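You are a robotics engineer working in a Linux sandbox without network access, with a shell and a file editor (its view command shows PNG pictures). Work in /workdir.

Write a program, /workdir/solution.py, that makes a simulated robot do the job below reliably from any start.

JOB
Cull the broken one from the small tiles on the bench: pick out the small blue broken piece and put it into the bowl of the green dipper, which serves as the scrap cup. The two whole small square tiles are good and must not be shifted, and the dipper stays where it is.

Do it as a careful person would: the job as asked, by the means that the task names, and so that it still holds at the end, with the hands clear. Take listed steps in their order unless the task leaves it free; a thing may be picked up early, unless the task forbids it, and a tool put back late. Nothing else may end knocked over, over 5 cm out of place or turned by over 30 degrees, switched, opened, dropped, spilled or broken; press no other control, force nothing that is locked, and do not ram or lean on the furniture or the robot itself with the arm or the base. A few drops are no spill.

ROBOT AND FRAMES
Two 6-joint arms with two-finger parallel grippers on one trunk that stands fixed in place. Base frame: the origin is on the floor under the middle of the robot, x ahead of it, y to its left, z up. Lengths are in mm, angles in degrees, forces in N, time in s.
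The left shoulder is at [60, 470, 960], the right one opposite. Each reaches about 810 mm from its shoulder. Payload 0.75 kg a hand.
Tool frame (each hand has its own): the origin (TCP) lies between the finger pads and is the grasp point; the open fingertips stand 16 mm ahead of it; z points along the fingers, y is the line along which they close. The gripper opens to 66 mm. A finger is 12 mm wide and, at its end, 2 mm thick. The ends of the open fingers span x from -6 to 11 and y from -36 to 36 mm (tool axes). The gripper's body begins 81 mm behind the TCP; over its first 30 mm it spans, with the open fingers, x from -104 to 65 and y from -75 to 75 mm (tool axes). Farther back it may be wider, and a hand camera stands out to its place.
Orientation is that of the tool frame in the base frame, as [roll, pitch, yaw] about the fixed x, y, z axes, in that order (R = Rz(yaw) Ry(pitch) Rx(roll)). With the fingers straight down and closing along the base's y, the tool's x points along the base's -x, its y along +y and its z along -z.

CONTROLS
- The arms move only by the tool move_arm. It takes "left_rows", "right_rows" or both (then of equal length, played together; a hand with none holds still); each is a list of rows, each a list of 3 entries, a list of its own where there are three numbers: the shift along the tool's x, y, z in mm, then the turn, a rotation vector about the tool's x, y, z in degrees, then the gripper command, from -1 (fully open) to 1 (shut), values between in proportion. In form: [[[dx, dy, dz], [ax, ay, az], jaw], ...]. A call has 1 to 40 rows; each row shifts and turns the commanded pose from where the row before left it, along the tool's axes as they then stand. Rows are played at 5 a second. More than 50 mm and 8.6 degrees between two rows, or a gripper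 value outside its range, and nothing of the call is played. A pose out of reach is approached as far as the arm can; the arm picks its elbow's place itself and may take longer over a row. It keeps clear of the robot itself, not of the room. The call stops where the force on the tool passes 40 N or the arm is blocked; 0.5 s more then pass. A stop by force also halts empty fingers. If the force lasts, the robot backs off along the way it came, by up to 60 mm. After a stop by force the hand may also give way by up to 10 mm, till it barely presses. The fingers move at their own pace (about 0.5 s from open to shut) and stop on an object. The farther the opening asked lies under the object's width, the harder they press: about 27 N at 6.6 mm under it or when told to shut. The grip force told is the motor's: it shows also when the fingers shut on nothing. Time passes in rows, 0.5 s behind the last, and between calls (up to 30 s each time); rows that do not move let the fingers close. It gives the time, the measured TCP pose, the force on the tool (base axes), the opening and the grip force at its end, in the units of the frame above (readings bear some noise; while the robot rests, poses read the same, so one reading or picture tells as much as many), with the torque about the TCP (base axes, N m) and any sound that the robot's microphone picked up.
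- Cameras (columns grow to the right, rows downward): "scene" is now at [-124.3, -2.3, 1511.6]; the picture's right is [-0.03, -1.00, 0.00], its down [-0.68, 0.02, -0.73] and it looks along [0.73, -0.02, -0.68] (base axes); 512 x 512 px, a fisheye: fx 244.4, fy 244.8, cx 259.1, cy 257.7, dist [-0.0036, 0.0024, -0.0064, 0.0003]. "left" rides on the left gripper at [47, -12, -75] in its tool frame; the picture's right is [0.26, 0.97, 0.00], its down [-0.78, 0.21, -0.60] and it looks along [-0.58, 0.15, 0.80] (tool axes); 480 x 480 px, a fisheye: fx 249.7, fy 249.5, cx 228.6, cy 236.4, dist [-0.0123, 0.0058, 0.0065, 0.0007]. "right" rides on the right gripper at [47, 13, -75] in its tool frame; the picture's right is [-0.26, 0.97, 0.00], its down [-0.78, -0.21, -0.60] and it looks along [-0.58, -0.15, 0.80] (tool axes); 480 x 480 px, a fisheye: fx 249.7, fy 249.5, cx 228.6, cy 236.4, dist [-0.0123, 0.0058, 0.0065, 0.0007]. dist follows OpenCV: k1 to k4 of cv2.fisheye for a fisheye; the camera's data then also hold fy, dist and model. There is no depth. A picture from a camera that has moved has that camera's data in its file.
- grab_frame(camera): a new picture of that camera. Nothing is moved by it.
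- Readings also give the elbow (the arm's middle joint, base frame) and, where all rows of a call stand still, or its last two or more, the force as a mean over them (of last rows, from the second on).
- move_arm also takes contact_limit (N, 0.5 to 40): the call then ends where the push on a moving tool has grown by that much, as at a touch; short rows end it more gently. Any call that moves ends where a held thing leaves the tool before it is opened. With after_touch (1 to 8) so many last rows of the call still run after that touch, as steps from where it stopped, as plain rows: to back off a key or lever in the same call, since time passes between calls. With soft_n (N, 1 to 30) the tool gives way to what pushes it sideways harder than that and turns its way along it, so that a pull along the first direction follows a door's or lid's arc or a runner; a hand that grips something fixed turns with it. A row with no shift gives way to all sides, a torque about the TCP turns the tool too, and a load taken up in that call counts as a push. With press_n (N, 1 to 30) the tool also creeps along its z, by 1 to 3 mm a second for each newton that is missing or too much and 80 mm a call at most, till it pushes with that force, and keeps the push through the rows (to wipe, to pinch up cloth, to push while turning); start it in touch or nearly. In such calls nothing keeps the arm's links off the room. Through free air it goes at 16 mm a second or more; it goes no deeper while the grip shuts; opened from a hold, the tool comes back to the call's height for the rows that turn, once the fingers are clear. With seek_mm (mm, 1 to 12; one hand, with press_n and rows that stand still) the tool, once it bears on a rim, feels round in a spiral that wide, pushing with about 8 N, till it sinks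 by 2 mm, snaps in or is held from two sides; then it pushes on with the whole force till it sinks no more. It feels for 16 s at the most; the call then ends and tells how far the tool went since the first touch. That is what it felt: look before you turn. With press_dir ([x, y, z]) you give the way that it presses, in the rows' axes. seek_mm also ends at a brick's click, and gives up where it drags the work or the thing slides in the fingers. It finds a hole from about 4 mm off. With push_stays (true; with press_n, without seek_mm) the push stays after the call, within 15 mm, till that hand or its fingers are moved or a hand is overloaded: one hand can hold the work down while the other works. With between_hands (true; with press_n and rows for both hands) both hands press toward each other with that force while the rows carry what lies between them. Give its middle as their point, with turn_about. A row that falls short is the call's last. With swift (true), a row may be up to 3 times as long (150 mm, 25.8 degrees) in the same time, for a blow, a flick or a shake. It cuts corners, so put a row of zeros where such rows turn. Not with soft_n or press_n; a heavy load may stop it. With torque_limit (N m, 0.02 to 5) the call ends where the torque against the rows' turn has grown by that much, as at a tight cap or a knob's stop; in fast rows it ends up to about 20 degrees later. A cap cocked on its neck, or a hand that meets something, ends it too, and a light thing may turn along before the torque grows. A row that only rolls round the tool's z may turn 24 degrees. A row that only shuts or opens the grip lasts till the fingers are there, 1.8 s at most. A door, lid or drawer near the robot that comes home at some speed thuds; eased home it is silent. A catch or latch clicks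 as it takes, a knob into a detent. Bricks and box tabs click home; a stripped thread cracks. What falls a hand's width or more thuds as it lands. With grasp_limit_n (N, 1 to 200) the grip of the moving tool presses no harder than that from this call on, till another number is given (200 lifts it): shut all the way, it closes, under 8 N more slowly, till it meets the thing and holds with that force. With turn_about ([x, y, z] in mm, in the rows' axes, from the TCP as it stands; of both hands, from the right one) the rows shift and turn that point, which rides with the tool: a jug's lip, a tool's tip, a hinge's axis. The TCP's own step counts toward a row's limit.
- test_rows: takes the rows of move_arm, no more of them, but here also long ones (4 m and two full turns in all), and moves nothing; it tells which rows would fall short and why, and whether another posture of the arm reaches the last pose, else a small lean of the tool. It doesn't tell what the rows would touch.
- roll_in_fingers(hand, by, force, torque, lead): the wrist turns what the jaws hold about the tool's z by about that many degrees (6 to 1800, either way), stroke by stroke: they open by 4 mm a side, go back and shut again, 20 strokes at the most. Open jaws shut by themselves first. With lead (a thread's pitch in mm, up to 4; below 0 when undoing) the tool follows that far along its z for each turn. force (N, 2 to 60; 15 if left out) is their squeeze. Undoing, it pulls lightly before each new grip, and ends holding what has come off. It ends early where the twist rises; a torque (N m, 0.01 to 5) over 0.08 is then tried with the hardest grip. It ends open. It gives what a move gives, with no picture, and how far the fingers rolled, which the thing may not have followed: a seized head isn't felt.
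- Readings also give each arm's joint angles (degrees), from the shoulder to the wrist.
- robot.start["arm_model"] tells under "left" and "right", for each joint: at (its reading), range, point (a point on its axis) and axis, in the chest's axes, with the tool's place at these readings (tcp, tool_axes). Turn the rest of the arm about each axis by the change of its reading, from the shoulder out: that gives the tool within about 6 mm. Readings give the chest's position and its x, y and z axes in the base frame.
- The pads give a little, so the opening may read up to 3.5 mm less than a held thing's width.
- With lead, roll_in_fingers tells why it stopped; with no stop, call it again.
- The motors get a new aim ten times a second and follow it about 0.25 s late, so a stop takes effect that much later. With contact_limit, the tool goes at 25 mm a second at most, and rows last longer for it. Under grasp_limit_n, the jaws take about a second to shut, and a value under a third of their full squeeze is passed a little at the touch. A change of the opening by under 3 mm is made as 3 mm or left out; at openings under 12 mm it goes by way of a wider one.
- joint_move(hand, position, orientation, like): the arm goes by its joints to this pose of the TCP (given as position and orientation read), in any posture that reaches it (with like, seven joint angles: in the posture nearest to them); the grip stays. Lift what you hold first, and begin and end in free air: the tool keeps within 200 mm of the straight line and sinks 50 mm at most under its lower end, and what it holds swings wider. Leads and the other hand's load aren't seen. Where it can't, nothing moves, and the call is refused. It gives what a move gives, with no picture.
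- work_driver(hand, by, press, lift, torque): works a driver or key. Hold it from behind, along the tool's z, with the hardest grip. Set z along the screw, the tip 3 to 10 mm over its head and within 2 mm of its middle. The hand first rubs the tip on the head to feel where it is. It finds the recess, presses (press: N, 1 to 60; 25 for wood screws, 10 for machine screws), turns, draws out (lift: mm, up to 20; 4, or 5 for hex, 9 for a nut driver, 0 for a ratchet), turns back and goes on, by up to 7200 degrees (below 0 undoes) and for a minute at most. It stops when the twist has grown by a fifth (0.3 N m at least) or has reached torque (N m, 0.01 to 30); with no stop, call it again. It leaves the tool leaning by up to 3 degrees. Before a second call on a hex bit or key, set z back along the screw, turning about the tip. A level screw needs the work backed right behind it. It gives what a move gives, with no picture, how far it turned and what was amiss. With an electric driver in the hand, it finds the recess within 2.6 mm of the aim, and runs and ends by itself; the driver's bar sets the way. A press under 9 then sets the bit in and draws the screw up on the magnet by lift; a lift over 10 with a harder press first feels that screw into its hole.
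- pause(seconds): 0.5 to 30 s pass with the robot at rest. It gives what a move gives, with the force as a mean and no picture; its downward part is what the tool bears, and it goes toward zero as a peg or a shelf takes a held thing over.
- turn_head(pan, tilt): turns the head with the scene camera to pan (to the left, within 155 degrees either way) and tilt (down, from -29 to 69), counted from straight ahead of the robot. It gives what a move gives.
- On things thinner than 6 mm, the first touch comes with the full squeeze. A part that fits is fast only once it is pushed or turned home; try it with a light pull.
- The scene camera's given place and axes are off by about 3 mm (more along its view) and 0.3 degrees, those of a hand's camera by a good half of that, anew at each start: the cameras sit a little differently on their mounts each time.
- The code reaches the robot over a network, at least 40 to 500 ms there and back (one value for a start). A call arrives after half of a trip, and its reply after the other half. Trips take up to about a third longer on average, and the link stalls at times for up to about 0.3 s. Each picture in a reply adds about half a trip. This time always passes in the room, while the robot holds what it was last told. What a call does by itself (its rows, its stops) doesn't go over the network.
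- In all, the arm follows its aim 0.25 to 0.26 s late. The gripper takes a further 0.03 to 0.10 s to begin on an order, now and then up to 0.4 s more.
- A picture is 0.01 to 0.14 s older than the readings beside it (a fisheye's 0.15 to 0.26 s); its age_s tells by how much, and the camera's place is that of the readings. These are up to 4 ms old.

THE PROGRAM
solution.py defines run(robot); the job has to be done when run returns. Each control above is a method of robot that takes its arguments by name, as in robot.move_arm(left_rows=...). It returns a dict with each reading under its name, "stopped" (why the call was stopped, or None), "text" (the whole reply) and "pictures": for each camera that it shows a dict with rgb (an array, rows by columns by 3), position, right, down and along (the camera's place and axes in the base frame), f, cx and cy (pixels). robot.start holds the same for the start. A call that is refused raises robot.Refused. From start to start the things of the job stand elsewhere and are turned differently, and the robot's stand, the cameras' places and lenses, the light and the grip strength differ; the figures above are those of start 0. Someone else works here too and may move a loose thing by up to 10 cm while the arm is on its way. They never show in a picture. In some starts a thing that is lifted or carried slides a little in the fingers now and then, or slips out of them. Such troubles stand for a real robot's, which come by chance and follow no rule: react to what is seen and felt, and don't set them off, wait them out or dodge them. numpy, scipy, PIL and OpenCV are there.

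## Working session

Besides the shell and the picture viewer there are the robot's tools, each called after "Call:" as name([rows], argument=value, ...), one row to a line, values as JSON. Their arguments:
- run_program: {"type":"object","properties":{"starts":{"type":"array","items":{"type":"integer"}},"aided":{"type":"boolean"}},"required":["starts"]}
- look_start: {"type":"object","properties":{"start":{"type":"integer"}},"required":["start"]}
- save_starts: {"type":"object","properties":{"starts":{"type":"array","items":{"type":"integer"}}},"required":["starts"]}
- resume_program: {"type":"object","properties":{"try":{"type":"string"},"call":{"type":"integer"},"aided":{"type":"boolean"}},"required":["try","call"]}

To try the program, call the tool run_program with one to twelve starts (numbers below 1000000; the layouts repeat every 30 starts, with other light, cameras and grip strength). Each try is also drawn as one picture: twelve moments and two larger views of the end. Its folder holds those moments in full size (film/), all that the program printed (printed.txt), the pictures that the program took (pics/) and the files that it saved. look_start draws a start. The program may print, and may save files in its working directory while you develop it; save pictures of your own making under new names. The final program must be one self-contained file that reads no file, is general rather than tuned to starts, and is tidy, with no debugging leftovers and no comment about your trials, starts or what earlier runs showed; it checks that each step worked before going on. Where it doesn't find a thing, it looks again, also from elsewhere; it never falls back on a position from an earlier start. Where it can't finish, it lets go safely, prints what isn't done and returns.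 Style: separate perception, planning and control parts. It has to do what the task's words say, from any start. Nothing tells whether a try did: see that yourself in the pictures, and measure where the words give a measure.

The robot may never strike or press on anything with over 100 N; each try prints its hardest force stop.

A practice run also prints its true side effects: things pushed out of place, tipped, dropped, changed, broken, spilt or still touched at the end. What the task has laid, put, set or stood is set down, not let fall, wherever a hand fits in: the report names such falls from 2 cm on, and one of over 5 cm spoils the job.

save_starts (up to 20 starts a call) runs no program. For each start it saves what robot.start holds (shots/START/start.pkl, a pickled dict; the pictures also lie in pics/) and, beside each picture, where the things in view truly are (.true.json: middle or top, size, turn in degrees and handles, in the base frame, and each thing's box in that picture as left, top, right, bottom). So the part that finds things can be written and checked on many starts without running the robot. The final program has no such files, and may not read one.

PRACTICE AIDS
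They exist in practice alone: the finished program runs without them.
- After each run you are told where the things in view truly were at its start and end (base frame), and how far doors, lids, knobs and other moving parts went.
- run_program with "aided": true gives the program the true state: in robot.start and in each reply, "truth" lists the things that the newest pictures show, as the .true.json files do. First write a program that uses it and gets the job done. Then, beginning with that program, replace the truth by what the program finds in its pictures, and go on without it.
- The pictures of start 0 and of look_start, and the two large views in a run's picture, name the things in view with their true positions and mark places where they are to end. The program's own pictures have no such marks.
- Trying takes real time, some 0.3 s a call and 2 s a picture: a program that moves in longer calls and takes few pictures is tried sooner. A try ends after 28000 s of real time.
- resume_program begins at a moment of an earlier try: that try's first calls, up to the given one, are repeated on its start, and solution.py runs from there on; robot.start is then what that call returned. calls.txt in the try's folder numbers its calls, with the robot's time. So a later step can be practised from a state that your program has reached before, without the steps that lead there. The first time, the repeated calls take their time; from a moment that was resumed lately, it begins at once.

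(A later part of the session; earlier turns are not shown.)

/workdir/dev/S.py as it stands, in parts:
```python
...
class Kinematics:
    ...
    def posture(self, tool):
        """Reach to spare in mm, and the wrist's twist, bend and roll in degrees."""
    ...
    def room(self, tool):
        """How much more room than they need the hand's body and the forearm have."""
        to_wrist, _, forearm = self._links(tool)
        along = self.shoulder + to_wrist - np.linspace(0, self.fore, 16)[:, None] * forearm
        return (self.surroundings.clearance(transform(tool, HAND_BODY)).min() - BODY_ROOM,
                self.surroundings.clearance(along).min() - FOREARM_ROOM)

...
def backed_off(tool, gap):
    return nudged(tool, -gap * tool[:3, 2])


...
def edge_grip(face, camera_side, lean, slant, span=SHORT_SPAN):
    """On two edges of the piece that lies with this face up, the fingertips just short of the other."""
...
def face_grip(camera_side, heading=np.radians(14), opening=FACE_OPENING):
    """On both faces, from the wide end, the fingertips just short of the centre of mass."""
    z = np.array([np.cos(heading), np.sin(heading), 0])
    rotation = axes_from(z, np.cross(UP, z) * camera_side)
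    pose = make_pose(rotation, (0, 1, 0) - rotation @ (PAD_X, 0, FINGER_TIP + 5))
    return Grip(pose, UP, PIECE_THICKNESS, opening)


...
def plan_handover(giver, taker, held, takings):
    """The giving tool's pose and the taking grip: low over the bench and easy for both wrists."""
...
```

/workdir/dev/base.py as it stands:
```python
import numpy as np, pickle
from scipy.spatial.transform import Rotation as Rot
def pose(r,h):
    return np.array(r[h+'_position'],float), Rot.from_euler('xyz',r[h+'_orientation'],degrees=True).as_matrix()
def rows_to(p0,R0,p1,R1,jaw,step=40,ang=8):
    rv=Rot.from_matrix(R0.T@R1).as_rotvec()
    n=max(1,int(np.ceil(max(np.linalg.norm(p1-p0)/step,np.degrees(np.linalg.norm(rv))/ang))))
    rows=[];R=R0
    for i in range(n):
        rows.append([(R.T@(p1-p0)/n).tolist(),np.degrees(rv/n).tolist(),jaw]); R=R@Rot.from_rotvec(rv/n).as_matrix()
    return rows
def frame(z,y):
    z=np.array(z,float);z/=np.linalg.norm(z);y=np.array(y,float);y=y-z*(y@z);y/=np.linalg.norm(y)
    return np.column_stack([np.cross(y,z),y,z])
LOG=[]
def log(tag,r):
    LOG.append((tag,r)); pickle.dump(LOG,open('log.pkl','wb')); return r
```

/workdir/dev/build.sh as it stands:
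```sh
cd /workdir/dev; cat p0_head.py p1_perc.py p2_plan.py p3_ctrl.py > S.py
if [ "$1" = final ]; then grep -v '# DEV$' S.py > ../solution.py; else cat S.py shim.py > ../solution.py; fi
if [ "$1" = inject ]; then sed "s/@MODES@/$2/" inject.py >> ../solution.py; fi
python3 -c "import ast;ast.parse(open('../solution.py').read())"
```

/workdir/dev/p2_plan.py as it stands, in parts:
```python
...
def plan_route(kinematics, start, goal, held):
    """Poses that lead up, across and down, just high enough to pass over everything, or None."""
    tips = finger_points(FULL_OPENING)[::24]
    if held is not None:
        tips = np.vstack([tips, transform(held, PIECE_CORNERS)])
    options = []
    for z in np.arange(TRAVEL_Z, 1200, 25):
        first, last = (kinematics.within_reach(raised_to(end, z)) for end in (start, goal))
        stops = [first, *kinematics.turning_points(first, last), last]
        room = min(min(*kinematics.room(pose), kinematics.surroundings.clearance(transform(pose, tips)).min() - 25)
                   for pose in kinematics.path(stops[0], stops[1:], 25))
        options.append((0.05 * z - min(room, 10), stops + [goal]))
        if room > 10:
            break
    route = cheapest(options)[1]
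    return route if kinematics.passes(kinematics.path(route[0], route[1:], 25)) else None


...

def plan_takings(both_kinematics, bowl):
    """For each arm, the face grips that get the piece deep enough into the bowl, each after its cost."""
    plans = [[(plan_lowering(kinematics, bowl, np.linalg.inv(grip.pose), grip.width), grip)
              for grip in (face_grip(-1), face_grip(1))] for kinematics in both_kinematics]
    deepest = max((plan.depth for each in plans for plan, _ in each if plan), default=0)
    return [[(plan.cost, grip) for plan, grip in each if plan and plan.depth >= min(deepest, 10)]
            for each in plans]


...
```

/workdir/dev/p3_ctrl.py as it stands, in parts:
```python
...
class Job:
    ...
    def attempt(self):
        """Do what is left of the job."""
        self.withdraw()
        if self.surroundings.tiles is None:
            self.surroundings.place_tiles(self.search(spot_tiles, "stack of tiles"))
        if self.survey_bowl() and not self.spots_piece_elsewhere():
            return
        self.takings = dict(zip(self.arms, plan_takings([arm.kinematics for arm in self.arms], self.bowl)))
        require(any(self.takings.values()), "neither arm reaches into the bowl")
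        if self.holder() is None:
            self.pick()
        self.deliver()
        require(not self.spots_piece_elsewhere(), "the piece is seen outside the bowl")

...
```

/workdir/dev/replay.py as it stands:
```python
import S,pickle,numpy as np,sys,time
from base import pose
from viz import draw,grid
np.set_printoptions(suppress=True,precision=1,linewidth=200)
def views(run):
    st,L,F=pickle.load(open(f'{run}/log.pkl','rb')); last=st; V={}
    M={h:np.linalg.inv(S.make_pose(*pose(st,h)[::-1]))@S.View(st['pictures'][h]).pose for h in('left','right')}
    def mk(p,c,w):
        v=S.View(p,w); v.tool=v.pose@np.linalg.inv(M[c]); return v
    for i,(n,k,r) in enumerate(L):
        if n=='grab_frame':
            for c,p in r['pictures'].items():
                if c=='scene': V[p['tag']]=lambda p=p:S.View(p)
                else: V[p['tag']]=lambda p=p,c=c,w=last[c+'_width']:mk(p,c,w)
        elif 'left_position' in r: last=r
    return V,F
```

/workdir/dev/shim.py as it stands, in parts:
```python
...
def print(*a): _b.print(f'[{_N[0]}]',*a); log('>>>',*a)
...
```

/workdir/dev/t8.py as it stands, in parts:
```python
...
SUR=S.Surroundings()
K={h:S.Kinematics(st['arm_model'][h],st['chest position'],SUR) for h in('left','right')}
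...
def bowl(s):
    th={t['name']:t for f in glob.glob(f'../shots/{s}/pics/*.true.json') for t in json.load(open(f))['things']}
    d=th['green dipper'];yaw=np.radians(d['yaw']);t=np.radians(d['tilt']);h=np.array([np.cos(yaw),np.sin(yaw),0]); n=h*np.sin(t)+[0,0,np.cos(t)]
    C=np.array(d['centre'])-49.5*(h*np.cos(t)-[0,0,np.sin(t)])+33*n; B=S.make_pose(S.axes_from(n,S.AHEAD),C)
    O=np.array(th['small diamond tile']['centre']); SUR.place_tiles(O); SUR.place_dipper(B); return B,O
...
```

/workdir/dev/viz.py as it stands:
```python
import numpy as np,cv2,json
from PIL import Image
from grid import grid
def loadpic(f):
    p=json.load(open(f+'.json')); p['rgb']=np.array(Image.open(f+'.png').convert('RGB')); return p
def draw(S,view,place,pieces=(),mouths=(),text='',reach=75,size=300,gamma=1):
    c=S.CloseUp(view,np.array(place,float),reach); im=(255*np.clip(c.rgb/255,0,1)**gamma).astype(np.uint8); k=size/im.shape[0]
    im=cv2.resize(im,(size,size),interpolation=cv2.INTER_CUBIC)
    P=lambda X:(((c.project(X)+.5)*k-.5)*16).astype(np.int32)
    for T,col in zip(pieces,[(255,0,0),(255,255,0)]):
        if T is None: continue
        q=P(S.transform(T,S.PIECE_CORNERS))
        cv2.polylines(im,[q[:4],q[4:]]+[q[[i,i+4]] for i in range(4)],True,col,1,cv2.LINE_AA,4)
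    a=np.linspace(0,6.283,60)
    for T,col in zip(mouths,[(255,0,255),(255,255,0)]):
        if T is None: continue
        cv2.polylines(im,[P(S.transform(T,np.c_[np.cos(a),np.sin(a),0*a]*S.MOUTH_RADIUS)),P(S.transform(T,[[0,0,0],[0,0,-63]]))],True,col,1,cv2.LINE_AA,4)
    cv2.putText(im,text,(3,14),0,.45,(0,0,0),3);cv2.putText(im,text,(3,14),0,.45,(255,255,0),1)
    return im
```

```bash
cd /workdir/dev; cat > t62.py <<'E'
from replay import *
import glob,re
S.log=lambda *a:None
np.set_printoptions(precision=0,suppress=True,linewidth=200)
import t8
from t8 import K,SUR,bowl
for s in (14,27,0,20):
  B,O=bowl(s); print('layout',s,O,B[:3,3])
  for g,t in(('left','right'),('right','left')):
    for lean in (10,25,40):
      for cs in(-1,1):
        held=np.linalg.inv(S.edge_grip(1,cs,np.radians(lean),0).pose)
        giving,grip=S.plan_handover(K[g],K[t],held,[(0,S.face_grip(-1)),(0,S.face_grip(1))])
        taking=giving@held@grip.pose
        print(' ',g,lean,cs,giving[:3,3],'G',np.round(K[g].posture(giving)),np.round(K[g].room(giving)),'T',np.round(K[t].posture(taking)),np.round(K[t].room(taking)),np.round(K[t].room(S.backed_off(taking,85))),'lean %.0f %.0f'%tuple(np.degrees(np.arccos(-x[2,2])) for x in(giving,taking)))
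E
python3 t62.py
```

```text
layout 14 [ 500. -180.  874.] [496.  38. 920.]
  left 10 -1 [492.   4. 999.] G [  45.  -36.   58. -107.] [10. 10.] T [55. 55. 64.  6.] [27. 81.] [ 38. 106.] lean 44 55
  left 10 1 [ 491.   12. 1002.] G [ 49. -37.  58.  76.] [47.  9.] T [54. 54. 60.  7.] [32. 85.] [ 44. 112.] lean 44 55
  left 25 -1 [ 485.  -14. 1000.] G [ 76. -49.  41. -98.] [15.  9.] T [54. 61. 71. -8.] [15. 57.] [14. 78.] lean 55 60
  left 25 1 [ 486.  -19. 1004.] G [ 73. -51.  41.  84.] [32.  9.] T [54. 59. 70. -7.] [14. 60.] [18. 84.] lean 56 58
  left 40 -1 [506.  54. 992.] G [ 28. -82.  88. -66.] [-18. -37.] T [50. 31. 47. 41.] [ 57. 143.] [101. 190.] lean 81 48
  left 40 1 [503.  72. 999.] G [ 37. -75.  86. 105.] [-17. -26.] T [47. 47. 47. 32.] [ 39. 112.] [ 64. 148.] lean 75 55
  right 10 -1 [504. -45. 995.] G [ 62.  51.  61. 101.] [18. 79.] T [ 62. -34.  42. -31.] [41. 26.] [ 8. 49.] lean 52 50
  right 10 1 [ 504.  -41. 1000.] G [ 59.  51.  61. -78.] [23. 83.] T [ 62. -33.  43. -31.] [41. 26.] [ 8. 50.] lean 52 49
  right 25 -1 [501. -59. 999.] G [81. 62. 59. 93.] [10. 64.] T [ 71. -50.  39. -19.] [29. 10.] [ 6. 15.] lean 59 57
  right 25 1 [ 504.  -55. 1003.] G [ 73.  62.  61. -85.] [10. 62.] T [ 68. -48.  39. -22.] [30. 10.] [ 6. 18.] lean 59 56
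  right 40 -1 [ 500.  -53. 1014.] G [63. 71. 70. 91.] [ 8. 35.] T [ 91. -58.  31. -21.] [37. 11.] [ 6. 10.] lean 68 62
  right 40 1 [ 503.  -48. 1016.] G [ 54.  71.  72. -87.] [ 7. 32.] T [ 91. -56.  31. -23.] [35. 11.] [ 5. 11.] lean 68 61
layout 27 [ 500. -180.  874.] [503.   4. 920.]
  left 10 -1 [492.   4. 999.] G [  45.  -36.   58. -107.] [10. 10.] T [55. 55. 64.  6.] [27. 81.] [ 38. 106.] lean 44 55
  left 10 1 [ 491.   12. 1002.] G [ 49. -37.  58.  76.] [47.  9.] T [54. 54. 60.  7.] [32. 85.] [ 44. 112.] lean 44 55
  left 25 -1 [ 485.  -14. 1000.] G [ 76. -49.  41. -98.] [15.  9.] T [54. 61. 71. -8.] [15. 57.] [14. 78.] lean 55 60
  left 25 1 [ 486.  -19. 1004.] G [ 73. -51.  41.  84.] [36.  9.] T [54. 59. 70. -7.] [14. 60.] [18. 84.] lean 56 58
  left 40 -1 [506.  54. 992.] G [ 28. -82.  88. -66.] [-18. -37.] T [50. 31. 47. 41.] [ 47. 143.] [101. 190.] lean 81 48
  left 40 1 [506.  72. 998.] G [ 37. -75.  86. 106.] [-17. -26.] T [45. 47. 47. 31.] [ 30. 110.] [ 63. 145.] lean 75 55
  right 10 -1 [504. -45. 995.] G [ 62.  51.  61. 101.] [18. 79.] T [ 62. -34.  42. -31.] [41. 26.] [ 8. 49.] lean 52 50
  right 10 1 [ 504.  -41. 1000.] G [ 59.  51.  61. -78.] [23. 83.] T [ 62. -33.  43. -31.] [41. 26.] [ 8. 50.] lean 52 49
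  right 25 -1 [501. -59. 999.] G [81. 62. 59. 93.] [10. 64.] T [ 71. -50.  39. -19.] [31. 10.] [ 6. 15.] lean 59 57
  right 25 1 [ 504.  -55. 1003.] G [ 73.  62.  61. -85.] [10. 62.] T [ 68. -48.  39. -22.] [31. 10.] [ 6. 18.] lean 59 56
  right 40 -1 [ 500.  -53. 1014.] G [63. 71. 70. 91.] [ 8. 35.] T [ 91. -58.  31. -21.] [40. 11.] [ 6. 10.] lean 68 62
  right 40 1 [ 503.  -48. 1016.] G [ 54.  71.  72. -87.] [ 7. 32.] T [ 91. -56.  31. -23.] [38. 11.] [ 5. 11.] lean 68 61
layout 0 [ 500. -130.  874.] [555.  51. 920.]
  left 10 -1 [496.  24. 996.] G [ 40. -43.  66. -98.] [28. 14.] T [54. 51. 58. 16.] [21. 87.] [ 55. 114.] lean 46 54
  left 10 1 [ 494.   20. 1000.] G [ 40. -42.  66.  81.] [52. 19.] T [54. 51. 57. 15.] [22. 88.] [ 56. 115.] lean 46 54
  left 25 -1 [493.   8. 998.] G [ 67. -56.  53. -89.] [20.  9.] T [54. 58. 64.  2.] [16. 61.] [26. 87.] lean 56 58
  left 25 1 [ 492.    6. 1002.] G [ 64. -57.  54.  92.] [36.  9.] T [55. 57. 63.  4.] [17. 65.] [30. 91.] lean 57 57
  left 40 -1 [ 487.   -3. 1012.] G [ 77. -68.  49. -80.] [12.  7.] T [64. 67. 67. -9.] [18. 44.] [ 8. 64.] lean 64 65
  left 40 1 [ 487.   -1. 1016.] G [ 75. -67.  51.  98.] [39.  7.] T [61. 67. 67. -7.] [15. 43.] [ 8. 62.] lean 64 65
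  right 10 -1 [504. -39. 996.] G [ 62.  50.  59. 103.] [10. 74.] T [ 67. -37.  42. -27.] [43. 49.] [47. 61.] lean 51 50
  right 10 1 [ 504.  -36. 1000.] G [ 57.  50.  60. -76.] [12. 76.] T [ 65. -36.  43. -28.] [44. 50.] [48. 64.] lean 52 50
  right 25 -1 [ 501.  -35. 1000.] G [84. 62. 51. 94.] [ 9. 67.] T [ 81. -55.  41.  -9.] [35. 26.] [29. 24.] lean 59 58
  right 25 1 [ 503.  -34. 1004.] G [ 76.  61.  54. -84.] [ 9. 65.] T [ 79. -53.  41. -12.] [34. 27.] [32. 26.] lean 59 57
  right 40 -1 [ 485.  -41. 1010.] G [87. 72. 61. 95.] [ 7. 44.] T [ 91. -65.  42. -14.] [42. 21.] [20.  8.] lean 67 62
  right 40 1 [ 516.  -60. 1019.] G [ 68.  69.  64. -89.] [ 7. 34.] T [ 73. -63.  36. -12.] [32. 27.] [42. 17.] lean 66 64
layout 20 [ 500. -130.  874.] [479.  58. 920.]
  left 10 -1 [496.  24. 996.] G [ 40. -43.  66. -98.] [28. 14.] T [54. 51. 58. 16.] [21. 87.] [ 55. 114.] lean 46 54
  left 10 1 [ 494.   20. 1000.] G [ 40. -42.  66.  81.] [46. 19.] T [54. 51. 57. 15.] [22. 88.] [ 56. 115.] lean 46 54
  left 25 -1 [493.   8. 998.] G [ 66. -56.  53. -89.] [11.  9.] T [54. 58. 64.  3.] [16. 61.] [26. 87.] lean 56 58
  left 25 1 [ 492.    6. 1002.] G [ 64. -57.  54.  92.] [29.  9.] T [55. 57. 63.  4.] [17. 65.] [30. 91.] lean 57 57
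  left 40 -1 [ 486.   12. 1013.] G [ 90. -67.  47. -79.] [10.  7.] T [55. 68. 67. -9.] [15. 44.] [ 7. 61.] lean 63 66
  left 40 1 [ 488.   -0. 1016.] G [ 75. -67.  51.  98.] [31.  7.] T [61. 67. 66. -7.] [16. 43.] [ 8. 62.] lean 64 65
  right 10 -1 [504. -39. 996.] G [ 62.  50.  59. 103.] [10. 74.] T [ 67. -37.  42. -27.] [40. 49.] [47. 61.] lean 51 50
  right 10 1 [ 504.  -36. 1000.] G [ 57.  50.  60. -76.] [12. 76.] T [ 65. -36.  43. -28.] [41. 50.] [48. 64.] lean 52 50
  right 25 -1 [ 501.  -35. 1000.] G [84. 62. 51. 94.] [ 9. 67.] T [ 81. -55.  41.  -9.] [30. 26.] [29. 24.] lean 59 58
  right 25 1 [ 503.  -34. 1004.] G [ 76.  61.  54. -84.] [ 9. 65.] T [ 79. -53.  41. -12.] [30. 27.] [32. 26.] lean 59 57
  right 40 -1 [ 485.  -41. 1010.] G [87. 72. 61. 95.] [ 7. 44.] T [ 91. -65.  42. -14.] [30. 21.] [20.  8.] lean 67 62
  right 40 1 [ 516.  -60. 1019.] G [ 68.  69.  64. -89.] [ 7. 34.] T [ 73. -63.  36. -12.] [30. 27.] [42. 17.] lean 66 64
```

```bash
cd /workdir/dev; cp p2_plan.py p2_plan.bak20; cp p3_ctrl.py p3_ctrl.bak20; cp p1_perc.py p1_perc.bak20
python3 - <<'E'
s=open('p2_plan.py').read()
s=s.replace("""    options = []
    for cost, grip in takings:
        result = least_squares(residuals, np.zeros(6), args=(grip,), max_nfev=25)
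""","""    options, higher_and_flatter = [], np.array([0, 0, 10, -7 * taker.side, 0, 0])
    for (cost, grip), start in itertools.product(takings, (np.zeros(6), higher_and_flatter)):
        result = least_squares(residuals, start, args=(grip,), max_nfev=25)
""")
open('p2_plan.py','w').write(s)
E
sh build.sh; sed -i 's/for s in (14,27,0,20)/for s in (14,0,11,25)/' t62.py; time python3 t62.py
```

```text
layout 14 [ 500. -180.  874.] [496.  38. 920.]
  left 10 -1 [492.   4. 999.] G [  45.  -36.   58. -107.] [10. 10.] T [55. 55. 64.  6.] [27. 81.] [ 38. 106.] lean 44 55
  left 10 1 [ 491.   12. 1002.] G [ 49. -37.  58.  76.] [47.  9.] T [54. 54. 60.  7.] [32. 85.] [ 44. 112.] lean 44 55
  left 25 -1 [ 485.  -14. 1000.] G [ 76. -49.  41. -98.] [15.  9.] T [54. 61. 71. -8.] [15. 57.] [14. 78.] lean 55 60
  left 25 1 [ 486.  -19. 1004.] G [ 73. -51.  41.  84.] [32.  9.] T [54. 59. 70. -7.] [14. 60.] [18. 84.] lean 56 58
  left 40 -1 [ 477.  -28. 1018.] G [ 87. -64.  36. -86.] [9. 7.] T [ 58.  67.  76. -14.] [10. 45.] [ 8. 65.] lean 63 66
  left 40 1 [ 477.  -33. 1018.] G [ 85. -65.  35.  96.] [34.  7.] T [ 62.  67.  74. -16.] [10. 46.] [ 8. 65.] lean 64 65
  right 10 -1 [504. -45. 995.] G [ 62.  51.  61. 101.] [18. 79.] T [ 62. -34.  42. -31.] [41. 26.] [ 8. 49.] lean 52 50
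  right 10 1 [ 504.  -41. 1000.] G [ 59.  51.  61. -78.] [23. 83.] T [ 62. -33.  43. -31.] [41. 26.] [ 8. 50.] lean 52 49
  right 25 -1 [501. -59. 999.] G [81. 62. 59. 93.] [10. 64.] T [ 71. -50.  39. -19.] [29. 10.] [ 6. 15.] lean 59 57
  right 25 1 [ 504.  -55. 1003.] G [ 73.  62.  61. -85.] [10. 62.] T [ 68. -48.  39. -22.] [30. 10.] [ 6. 18.] lean 59 56
  right 40 -1 [ 501.  -52. 1014.] G [60. 71. 71. 91.] [ 7. 33.] T [ 92. -58.  31. -21.] [37. 11.] [ 5. 11.] lean 68 61
  right 40 1 [ 503.  -48. 1016.] G [ 54.  71.  72. -87.] [ 7. 32.] T [ 91. -56.  31. -23.] [35. 11.] [ 5. 11.] lean 68 61
layout 0 [ 500. -130.  874.] [555.  51. 920.]
  left 10 -1 [496.  24. 996.] G [ 40. -43.  66. -98.] [28. 14.] T [54. 51. 58. 16.] [21. 87.] [ 55. 114.] lean 46 54
  left 10 1 [ 494.   20. 1000.] G [ 40. -42.  66.  81.] [52. 19.] T [54. 51. 57. 15.] [22. 88.] [ 56. 115.] lean 46 54
  left 25 -1 [493.   8. 998.] G [ 67. -56.  53. -89.] [20.  9.] T [54. 58. 64.  2.] [16. 61.] [26. 87.] lean 56 58
  left 25 1 [ 492.    6. 1002.] G [ 64. -57.  54.  92.] [36.  9.] T [55. 57. 63.  4.] [17. 65.] [30. 91.] lean 57 57
  left 40 -1 [ 487.   -3. 1012.] G [ 78. -68.  49. -80.] [12.  7.] T [65. 67. 67. -9.] [18. 44.] [ 8. 64.] lean 64 65
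  left 40 1 [ 487.   -1. 1016.] G [ 75. -67.  51.  98.] [39.  7.] T [61. 67. 67. -7.] [15. 43.] [ 8. 62.] lean 64 65
  right 10 -1 [504. -39. 996.] G [ 62.  50.  59. 103.] [10. 74.] T [ 67. -37.  42. -27.] [43. 49.] [47. 61.] lean 51 50
  right 10 1 [ 504.  -36. 1000.] G [ 57.  50.  60. -76.] [12. 76.] T [ 65. -36.  43. -28.] [44. 50.] [48. 64.] lean 52 50
  right 25 -1 [ 501.  -35. 1000.] G [84. 62. 51. 94.] [ 9. 67.] T [ 81. -55.  41.  -9.] [35. 26.] [29. 24.] lean 59 58
  right 25 1 [ 503.  -34. 1004.] G [ 76.  61.  54. -84.] [ 9. 65.] T [ 79. -53.  41. -12.] [34. 27.] [32. 26.] lean 59 57
  right 40 -1 [ 485.  -41. 1010.] G [87. 72. 61. 95.] [ 7. 44.] T [ 91. -65.  42. -14.] [42. 21.] [20.  8.] lean 67 62
  right 40 1 [ 516.  -60. 1019.] G [ 68.  69.  64. -89.] [ 7. 34.] T [ 73. -63.  36. -12.] [32. 27.] [42. 17.] lean 66 64
layout 11 [ 450. -180.  874.] [486.  -8. 920.]
  left 10 -1 [ 445.    4. 1000.] G [  82.  -38.   50. -114.] [ 9. 14.] T [58. 56. 71.  7.] [13. 65.] [20. 97.] lean 45 55
  left 10 1 [ 444.   22. 1003.] G [ 90. -41.  52.  72.] [37.  9.] T [55. 54. 68. 11.] [19. 73.] [ 26. 103.] lean 46 54
  left 25 -1 [ 432.   -6. 1004.] G [ 121.  -53.   32. -100.] [10.  8.] T [69. 61. 73. -6.] [ 9. 54.] [12. 83.] lean 55 59
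  left 25 1 [ 434.   -2. 1009.] G [121. -53.  33.  79.] [54.  8.] T [62. 60. 74. -5.] [10. 55.] [12. 82.] lean 55 59
  left 40 -1 [ 431.  -35. 1018.] G [111. -69.  33. -82.] [38.  8.] T [105.  69.  70. -19.] [ 9. 46.] [ 8. 67.] lean 63 65
  left 40 1 [ 430.  -35. 1021.] G [110. -69.  34.  97.] [56.  8.] T [104.  69.  70. -18.] [10. 45.] [ 7. 66.] lean 64 65
  right 10 -1 [454. -49. 995.] G [103.  54.  55. 101.] [15. 80.] T [ 86. -37.  41. -30.] [54. 23.] [ 8. 49.] lean 52 49
  right 10 1 [ 454.  -45. 1000.] G [100.  54.  55. -78.] [19. 83.] T [ 86. -36.  41. -30.] [55. 24.] [ 8. 50.] lean 52 49
  right 25 -1 [ 449.  -60. 1001.] G [124.  66.  54.  92.] [ 9. 65.] T [ 98. -52.  37. -19.] [45. 10.] [ 6. 21.] lean 59 56
  right 25 1 [ 452.  -57. 1005.] G [117.  65.  56. -87.] [10. 64.] T [ 96. -51.  37. -21.] [44. 10.] [ 6. 22.] lean 59 56
  right 40 -1 [ 449.  -56. 1018.] G [105.  73.  66.  91.] [ 7. 38.] T [117. -63.  31. -20.] [45.  9.] [ 6. 11.] lean 67 61
  right 40 1 [ 452.  -51. 1020.] G [ 97.  73.  68. -89.] [ 7. 36.] T [118. -61.  30. -22.] [42.  9.] [ 5. 12.] lean 68 61
layout 25 [ 550. -130.  874.] [555.  14. 919.]
  left 10 -1 [539.  23. 995.] G [ 40. -38.  55. -88.] [31. 29.] T [54. 50. 47.  2.] [ 51. 113.] [ 75. 134.] lean 47 56
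  left 10 1 [536.  20. 998.] G [ 39. -37.  55.  92.] [63. 34.] T [54. 50. 47.  2.] [ 51. 113.] [ 76. 135.] lean 47 56
  left 25 -1 [536.   3. 997.] G [ 40. -53.  54. -81.] [48.  9.] T [54. 57. 55. -5.] [42. 86.] [ 51. 106.] lean 57 58
  left 25 1 [ 535.    5. 1001.] G [ 40. -54.  55. 100.] [40.  9.] T [54. 56. 53. -4.] [44. 91.] [ 57. 110.] lean 57 58
  left 40 -1 [533. -27. 998.] G [ 40. -65.  49. -77.] [11.  9.] T [ 54.  65.  65. -15.] [24. 46.] [ 9. 68.] lean 66 63
  left 40 1 [ 531.  -25. 1003.] G [ 40. -65.  50. 103.] [15.  9.] T [ 54.  65.  64. -15.] [25. 49.] [12. 69.] lean 66 63
  right 10 -1 [548. -31. 996.] G [ 40.  45.  55. 104.] [27. 96.] T [ 54. -41.  40. -15.] [34. 42.] [37. 47.] lean 51 54
  right 10 1 [ 548.  -28. 1000.] G [ 40.  45.  55. -76.] [ 32. 101.] T [ 54. -40.  40. -15.] [35. 43.] [38. 49.] lean 52 54
  right 25 -1 [551. -35. 998.] G [40. 57. 59. 97.] [10. 64.] T [ 55. -52.  41. -11.] [26. 25.] [31. 20.] lean 59 59
  right 25 1 [ 551.  -33. 1001.] G [ 40.  58.  58. -83.] [13. 67.] T [ 55. -51.  41. -11.] [25. 26.] [33. 22.] lean 59 58
  right 40 -1 [ 558.  -50. 1012.] G [40. 68. 64. 89.] [ 7. 36.] T [ 54. -61.  38.  -7.] [26. 23.] [35.  9.] lean 67 65
  right 40 1 [ 555.  -48. 1014.] G [ 40.  68.  64. -89.] [ 8. 39.] T [ 55. -61.  38.  -8.] [24. 22.] [33.  8.] lean 67 64
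real	0m27.899s
user	0m28.031s
sys	0m0.052s
```

```bash
cd /workdir/dev; python3 - <<'E'
s=open('p2_plan.py').read()
s=s.replace("def plan_takings(both_kinematics, bowl):","def plan_takings(both_kinematics, bowl, depth):")
s=s.replace('"""For each arm, the face grips that get the piece deep enough into the bowl, each after its cost."""','"""For each arm, the face grips that get the piece this deep into the bowl, each after its cost."""')
s=s.replace("plan.depth >= min(deepest, 10)]","plan.depth >= min(deepest, depth)]")
open('p2_plan.py','w').write(s)
s=open('p3_ctrl.py').read()
s=s.replace("""        self.takings = dict(zip(self.arms, plan_takings([arm.kinematics for arm in self.arms], self.bowl)))
""","""        # Once the job is under way, a shallower place in the bowl is better than a change of arms.
        takings = plan_takings([arm.kinematics for arm in self.arms], self.bowl, 4 if self.lifted else 10)
        self.takings = dict(zip(self.arms, takings))
""")
open('p3_ctrl.py','w').write(s)
E
sh build.sh; grep -c INJECT ../solution.py
```

```text
0
```

Call:
run_program(starts=[344,352,357,360,358,342,343,345,347,348,349,350])

```text
start 344: the program ran to its end; ended at 175 s after 82 calls; force stops 0; side effects: none; picture: runs/024_start344/film.png
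truly, at the start (base frame, mm): broken tile piece middle [503.0, -183.0, 891.0], turned -90.0 degrees; green dipper middle [520.0, 14.0, 871.0], turned -45.0 degrees; small diamond tile middle [500.0, -180.0, 874.0], turned -90.0 degrees; small flower tile middle [500.0, -180.0, 858.0], turned -90.0 degrees; stirring stick middle [610.0, -247.0, 1006.0], turned -115.0 degrees; ladle middle [481.0, 331.0, 973.0], turned 99.0 degrees; grey rag middle [699.0, -314.0, 1017.0], turned -120.0 degrees
truly, at the end (base frame, mm): broken tile piece middle [503.0, 49.0, 876.0], turned -159.0 degrees; green dipper middle [522.0, 18.0, 872.0], turned -48.0 degrees; ladle middle [481.0, 331.0, 973.0], turned 99.0 degrees; stirring stick middle [610.0, -247.0, 1006.0], turned -115.0 degrees; small diamond tile middle [500.0, -180.0, 874.0], turned -90.0 degrees; slurry basin middle [533.0, 397.0, 959.0], turned -90.0 degrees; small flower tile middle [500.0, -180.0, 858.0], turned -90.0 degrees; grey rag middle [699.0, -314.0, 1017.0], turned -120.0 degrees
[82] The broken piece lies in the dipper's bowl.

start 352: the program ran to its end; ended at 191 s after 87 calls; force stops 0; side effects: none; picture: runs/024_start352/film.png
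truly, at the start (base frame, mm): broken tile piece middle [503.0, -132.0, 891.0], turned -90.0 degrees; green dipper middle [519.0, 29.0, 871.0], turned -44.0 degrees; small diamond tile middle [500.0, -130.0, 874.0], turned -90.0 degrees; small flower tile middle [500.0, -130.0, 858.0], turned -90.0 degrees; stirring stick middle [610.0, -196.0, 1006.0], turned -115.0 degrees; ladle middle [481.0, 382.0, 973.0], turned 99.0 degrees
truly, at the end (base frame, mm): broken tile piece middle [502.0, 50.0, 894.0], turned 134.0 degrees; green dipper middle [519.0, 29.0, 871.0], turned -44.0 degrees; ladle middle [481.0, 382.0, 973.0], turned 99.0 degrees; stirring stick middle [610.0, -196.0, 1006.0], turned -115.0 degrees; slurry basin middle [533.0, 447.0, 959.0], turned -90.0 degrees; small diamond tile middle [500.0, -130.0, 874.0], turned -90.0 degrees; small flower tile middle [500.0, -130.0, 858.0], turned -90.0 degrees; wooden lath middle [535.0, -490.0, 858.0], turned -102.0 degrees; grey rag middle [699.0, -263.0, 1017.0], turned -120.0 degrees
[87] The broken piece lies in the dipper's bowl.

start 357: the program ran to its end; ended at 205 s after 87 calls; force stops 0; side effects: green dipper was pushed out of place; picture: runs/024_start357/film.png
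truly, at the start (base frame, mm): broken tile piece middle [503.0, -182.0, 891.0], turned -90.0 degrees; green dipper middle [510.0, -30.0, 871.0], turned -79.0 degrees; small diamond tile middle [500.0, -180.0, 874.0], turned -90.0 degrees; small flower tile middle [500.0, -180.0, 858.0], turned -90.0 degrees; stirring stick middle [610.0, -246.0, 1006.0], turned -115.0 degrees; ladle middle [481.0, 332.0, 973.0], turned 99.0 degrees; grey rag middle [699.0, -313.0, 1017.0], turned -120.0 degrees
truly, at the end (base frame, mm): broken tile piece middle [498.0, 25.0, 879.0], turned -60.0 degrees; green dipper middle [509.0, -21.0, 883.0], turned -75.0 degrees; ladle middle [481.0, 332.0, 973.0], turned 99.0 degrees; stirring stick middle [610.0, -246.0, 1006.0], turned -115.0 degrees; small diamond tile middle [500.0, -180.0, 874.0], turned -90.0 degrees; slurry basin middle [533.0, 397.0, 959.0], turned -90.0 degrees; small flower tile middle [500.0, -180.0, 858.0], turned -90.0 degrees; grey rag middle [699.0, -313.0, 1017.0], turned -120.0 degrees
[87] The broken piece lies in the dipper's bowl.

start 360: the program ran to its end; ended at 194 s after 82 calls; force stops 0; side effects: none; picture: runs/024_start360/film.png
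truly, at the start (base frame, mm): broken tile piece middle [503.0, -132.0, 891.0], turned -90.0 degrees; green dipper middle [552.0, 17.0, 871.0], turned -95.0 degrees; small diamond tile middle [500.0, -130.0, 874.0], turned -90.0 degrees; small flower tile middle [500.0, -130.0, 858.0], turned -90.0 degrees; stirring stick middle [610.0, -196.0, 1006.0], turned -115.0 degrees; ladle middle [481.0, 382.0, 973.0], turned 99.0 degrees; grey rag middle [699.0, -263.0, 1017.0], turned -120.0 degrees
truly, at the end (base frame, mm): broken tile piece middle [565.0, 46.0, 895.0], turned 3.0 degrees; green dipper middle [552.0, 16.0, 871.0], turned -95.0 degrees; ladle middle [481.0, 382.0, 973.0], turned 99.0 degrees; stirring stick middle [610.0, -196.0, 1006.0], turned -115.0 degrees; small diamond tile middle [500.0, -130.0, 874.0], turned -90.0 degrees; slurry basin middle [533.0, 447.0, 959.0], turned -90.0 degrees; small flower tile middle [500.0, -130.0, 858.0], turned -90.0 degrees; grey rag middle [699.0, -263.0, 1017.0], turned -120.0 degrees; wooden lath middle [535.0, -490.0, 858.0], turned -102.0 degrees
[82] The broken piece lies in the dipper's bowl.

start 358: the program ran to its end; ended at 190 s after 83 calls; force stops 0; side effects: none; picture: runs/024_start358/film.png
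truly, at the start (base frame, mm): broken tile piece middle [553.0, -132.0, 891.0], turned -90.0 degrees; green dipper middle [555.0, 30.0, 871.0], turned -132.0 degrees; small diamond tile middle [550.0, -130.0, 874.0], turned -90.0 degrees; small flower tile middle [550.0, -130.0, 858.0], turned -90.0 degrees; stirring stick middle [660.0, -196.0, 1006.0], turned -115.0 degrees; ladle middle [531.0, 382.0, 973.0], turned 99.0 degrees
truly, at the end (base frame, mm): broken tile piece middle [590.0, 52.0, 876.0], turned 121.0 degrees; green dipper middle [559.0, 32.0, 872.0], turned -134.0 degrees; ladle middle [531.0, 382.0, 973.0], turned 99.0 degrees; small diamond tile middle [550.0, -130.0, 874.0], turned -90.0 degrees; slurry basin middle [583.0, 447.0, 959.0], turned -90.0 degrees; stirring stick middle [660.0, -196.0, 1006.0], turned -115.0 degrees; small flower tile middle [550.0, -130.0, 858.0], turned -90.0 degrees
[83] The broken piece lies in the dipper's bowl.

start 342: the program ran to its end; ended at 161 s after 87 calls; force stops 0; side effects: none; picture: runs/024_start342/film.png
truly, at the start (base frame, mm): broken tile piece middle [503.0, -132.0, 891.0], turned -90.0 degrees; green dipper middle [498.0, 90.0, 871.0], turned 116.0 degrees; small diamond tile middle [500.0, -130.0, 874.0], turned -90.0 degrees; small flower tile middle [500.0, -130.0, 858.0], turned -90.0 degrees; stirring stick middle [610.0, -196.0, 1006.0], turned -115.0 degrees; ladle middle [481.0, 382.0, 973.0], turned 99.0 degrees; grey rag middle [699.0, -263.0, 1017.0], turned -120.0 degrees
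truly, at the end (base frame, mm): broken tile piece middle [520.0, 61.0, 876.0], turned -115.0 degrees; green dipper middle [501.0, 88.0, 871.0], turned 119.0 degrees; ladle middle [481.0, 382.0, 973.0], turned 99.0 degrees; stirring stick middle [610.0, -196.0, 1006.0], turned -115.0 degrees; small diamond tile middle [500.0, -130.0, 874.0], turned -90.0 degrees; slurry basin middle [533.0, 447.0, 959.0], turned -90.0 degrees; small flower tile middle [500.0, -130.0, 858.0], turned -90.0 degrees; wooden lath middle [535.0, -490.0, 858.0], turned -102.0 degrees; grey rag middle [699.0, -263.0, 1017.0], turned -120.0 degrees
[87] The broken piece lies in the dipper's bowl.

start 343: the program ran to its end; ended at 197 s after 89 calls; force stops 0; side effects: none; picture: runs/024_start343/film.png
truly, at the start (base frame, mm): broken tile piece middle [503.0, -182.0, 891.0], turned -90.0 degrees; green dipper middle [501.0, 10.0, 871.0], turned -136.0 degrees; small diamond tile middle [500.0, -180.0, 874.0], turned -90.0 degrees; small flower tile middle [500.0, -180.0, 858.0], turned -90.0 degrees; stirring stick middle [610.0, -246.0, 1006.0], turned -115.0 degrees; ladle middle [481.0, 332.0, 973.0], turned 99.0 degrees; grey rag middle [699.0, -313.0, 1017.0], turned -120.0 degrees; slurry basin middle [533.0, 397.0, 959.0], turned -90.0 degrees
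truly, at the end (base frame, mm): broken tile piece middle [528.0, 32.0, 876.0], turned 98.0 degrees; green dipper middle [502.0, 12.0, 871.0], turned -136.0 degrees; ladle middle [481.0, 332.0, 973.0], turned 99.0 degrees; slurry basin middle [533.0, 397.0, 959.0], turned -90.0 degrees; small diamond tile middle [500.0, -180.0, 874.0], turned -90.0 degrees; stirring stick middle [610.0, -246.0, 1006.0], turned -115.0 degrees; small flower tile middle [500.0, -180.0, 858.0], turned -90.0 degrees; grey rag middle [699.0, -313.0, 1017.0], turned -120.0 degrees
[89] The broken piece lies in the dipper's bowl.

start 345: the program ran to its end; ended at 162 s after 85 calls; force stops 0; side effects: none; picture: runs/024_start345/film.png
truly, at the start (base frame, mm): broken tile piece middle [503.0, -182.0, 891.0], turned -90.0 degrees; green dipper middle [482.0, 43.0, 871.0], turned 76.0 degrees; small diamond tile middle [500.0, -180.0, 874.0], turned -90.0 degrees; stirring stick middle [610.0, -246.0, 1006.0], turned -115.0 degrees; small flower tile middle [500.0, -180.0, 858.0], turned -90.0 degrees; ladle middle [481.0, 332.0, 973.0], turned 99.0 degrees; slurry basin middle [533.0, 397.0, 959.0], turned -90.0 degrees
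truly, at the end (base frame, mm): broken tile piece middle [464.0, 11.0, 877.0], turned -60.0 degrees; green dipper middle [479.0, 44.0, 872.0], turned 73.0 degrees; ladle middle [481.0, 332.0, 973.0], turned 99.0 degrees; small diamond tile middle [500.0, -180.0, 874.0], turned -90.0 degrees; slurry basin middle [533.0, 397.0, 959.0], turned -90.0 degrees; stirring stick middle [610.0, -246.0, 1006.0], turned -115.0 degrees; small flower tile middle [500.0, -180.0, 858.0], turned -90.0 degrees; grey rag middle [699.0, -313.0, 1017.0], turned -120.0 degrees
[85] The broken piece lies in the dipper's bowl.

start 347: the program ran to its end; ended at 163 s after 86 calls; force stops 0; side effects: none; picture: runs/024_start347/film.png
truly, at the start (base frame, mm): broken tile piece middle [503.0, -133.0, 891.0], turned -90.0 degrees; green dipper middle [520.0, 106.0, 871.0], turned 105.0 degrees; small diamond tile middle [500.0, -130.0, 874.0], turned -90.0 degrees; small flower tile middle [500.0, -130.0, 858.0], turned -90.0 degrees; stirring stick middle [610.0, -197.0, 1006.0], turned -115.0 degrees; ladle middle [481.0, 381.0, 973.0], turned 99.0 degrees
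truly, at the end (base frame, mm): broken tile piece middle [534.0, 75.0, 876.0], turned -120.0 degrees; green dipper middle [523.0, 107.0, 871.0], turned 107.0 degrees; ladle middle [481.0, 381.0, 973.0], turned 99.0 degrees; stirring stick middle [610.0, -197.0, 1006.0], turned -115.0 degrees; slurry basin middle [533.0, 447.0, 959.0], turned -90.0 degrees; small diamond tile middle [500.0, -130.0, 874.0], turned -90.0 degrees; small flower tile middle [500.0, -130.0, 858.0], turned -90.0 degrees; wooden lath middle [535.0, -490.0, 858.0], turned -102.0 degrees; grey rag middle [699.0, -264.0, 1017.0], turned -120.0 degrees
[86] The broken piece lies in the dipper's bowl.

start 348: the program ran to its end; ended at 163 s after 89 calls; force stops 0; side effects: none; picture: runs/024_start348/film.png
truly, at the start (base frame, mm): broken tile piece middle [503.0, -132.0, 891.0], turned -90.0 degrees; green dipper middle [485.0, 55.0, 871.0], turned 110.0 degrees; stirring stick middle [610.0, -196.0, 1006.0], turned -115.0 degrees; small diamond tile middle [500.0, -130.0, 874.0], turned -90.0 degrees; small flower tile middle [500.0, -130.0, 858.0], turned -90.0 degrees; ladle middle [481.0, 382.0, 973.0], turned 99.0 degrees; grey rag middle [699.0, -263.0, 1017.0], turned -120.0 degrees
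truly, at the end (base frame, mm): broken tile piece middle [494.0, 23.0, 876.0], turned -56.0 degrees; green dipper middle [485.0, 56.0, 871.0], turned 110.0 degrees; ladle middle [481.0, 382.0, 973.0], turned 99.0 degrees; stirring stick middle [610.0, -196.0, 1006.0], turned -115.0 degrees; small diamond tile middle [500.0, -130.0, 874.0], turned -90.0 degrees; slurry basin middle [533.0, 447.0, 959.0], turned -90.0 degrees; small flower tile middle [500.0, -130.0, 858.0], turned -90.0 degrees; wooden lath middle [535.0, -490.0, 858.0], turned -102.0 degrees; grey rag middle [699.0, -263.0, 1017.0], turned -120.0 degrees
[89] The broken piece lies in the dipper's bowl.

start 349: the program ran to its end; ended at 169 s after 84 calls; force stops 0; side effects: none; picture: runs/024_start349/film.png
truly, at the start (base frame, mm): broken tile piece middle [453.0, -133.0, 891.0], turned -90.0 degrees; green dipper middle [469.0, 82.0, 871.0], turned -65.0 degrees; small diamond tile middle [450.0, -130.0, 874.0], turned -90.0 degrees; small flower tile middle [450.0, -130.0, 858.0], turned -90.0 degrees; stirring stick middle [560.0, -197.0, 1006.0], turned -115.0 degrees; ladle middle [431.0, 382.0, 973.0], turned 99.0 degrees; grey rag middle [649.0, -264.0, 1017.0], turned -120.0 degrees; slurry basin middle [483.0, 447.0, 959.0], turned -90.0 degrees; round wooden lid middle [700.0, -170.0, 986.0], turned -90.0 degrees
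truly, at the end (base frame, mm): broken tile piece middle [451.0, 108.0, 876.0], turned 74.0 degrees; green dipper middle [467.0, 80.0, 871.0], turned -63.0 degrees; ladle middle [431.0, 382.0, 973.0], turned 99.0 degrees; stirring stick middle [560.0, -197.0, 1006.0], turned -115.0 degrees; slurry basin middle [483.0, 447.0, 959.0], turned -90.0 degrees; small diamond tile middle [450.0, -130.0, 874.0], turned -90.0 degrees; small flower tile middle [450.0, -130.0, 858.0], turned -90.0 degrees; grey rag middle [649.0, -264.0, 1017.0], turned -120.0 degrees; wooden lath middle [485.0, -490.0, 858.0], turned -102.0 degrees
[84] The broken piece lies in the dipper's bowl.

start 350: the program ran to its end; ended at 158 s after 84 calls; force stops 0; side effects: none; picture: runs/024_start350/film.png
truly, at the start (base frame, mm): broken tile piece middle [503.0, -133.0, 891.0], turned -90.0 degrees; green dipper middle [488.0, 25.0, 871.0], turned -74.0 degrees; small diamond tile middle [500.0, -130.0, 874.0], turned -90.0 degrees; small flower tile middle [500.0, -130.0, 858.0], turned -90.0 degrees; stirring stick middle [610.0, -197.0, 1006.0], turned -115.0 degrees; ladle middle [481.0, 381.0, 973.0], turned 99.0 degrees
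truly, at the end (base frame, mm): broken tile piece middle [481.0, 57.0, 879.0], turned 53.0 degrees; green dipper middle [488.0, 24.0, 871.0], turned -74.0 degrees; ladle middle [481.0, 381.0, 973.0], turned 99.0 degrees; stirring stick middle [610.0, -197.0, 1006.0], turned -115.0 degrees; slurry basin middle [533.0, 447.0, 959.0], turned -90.0 degrees; small diamond tile middle [500.0, -130.0, 874.0], turned -90.0 degrees; small flower tile middle [500.0, -130.0, 858.0], turned -90.0 degrees; wooden lath middle [535.0, -490.0, 858.0], turned -102.0 degrees; grey rag middle [699.0, -264.0, 1017.0], turned -120.0 degrees
[84] The broken piece lies in the dipper's bowl.
```

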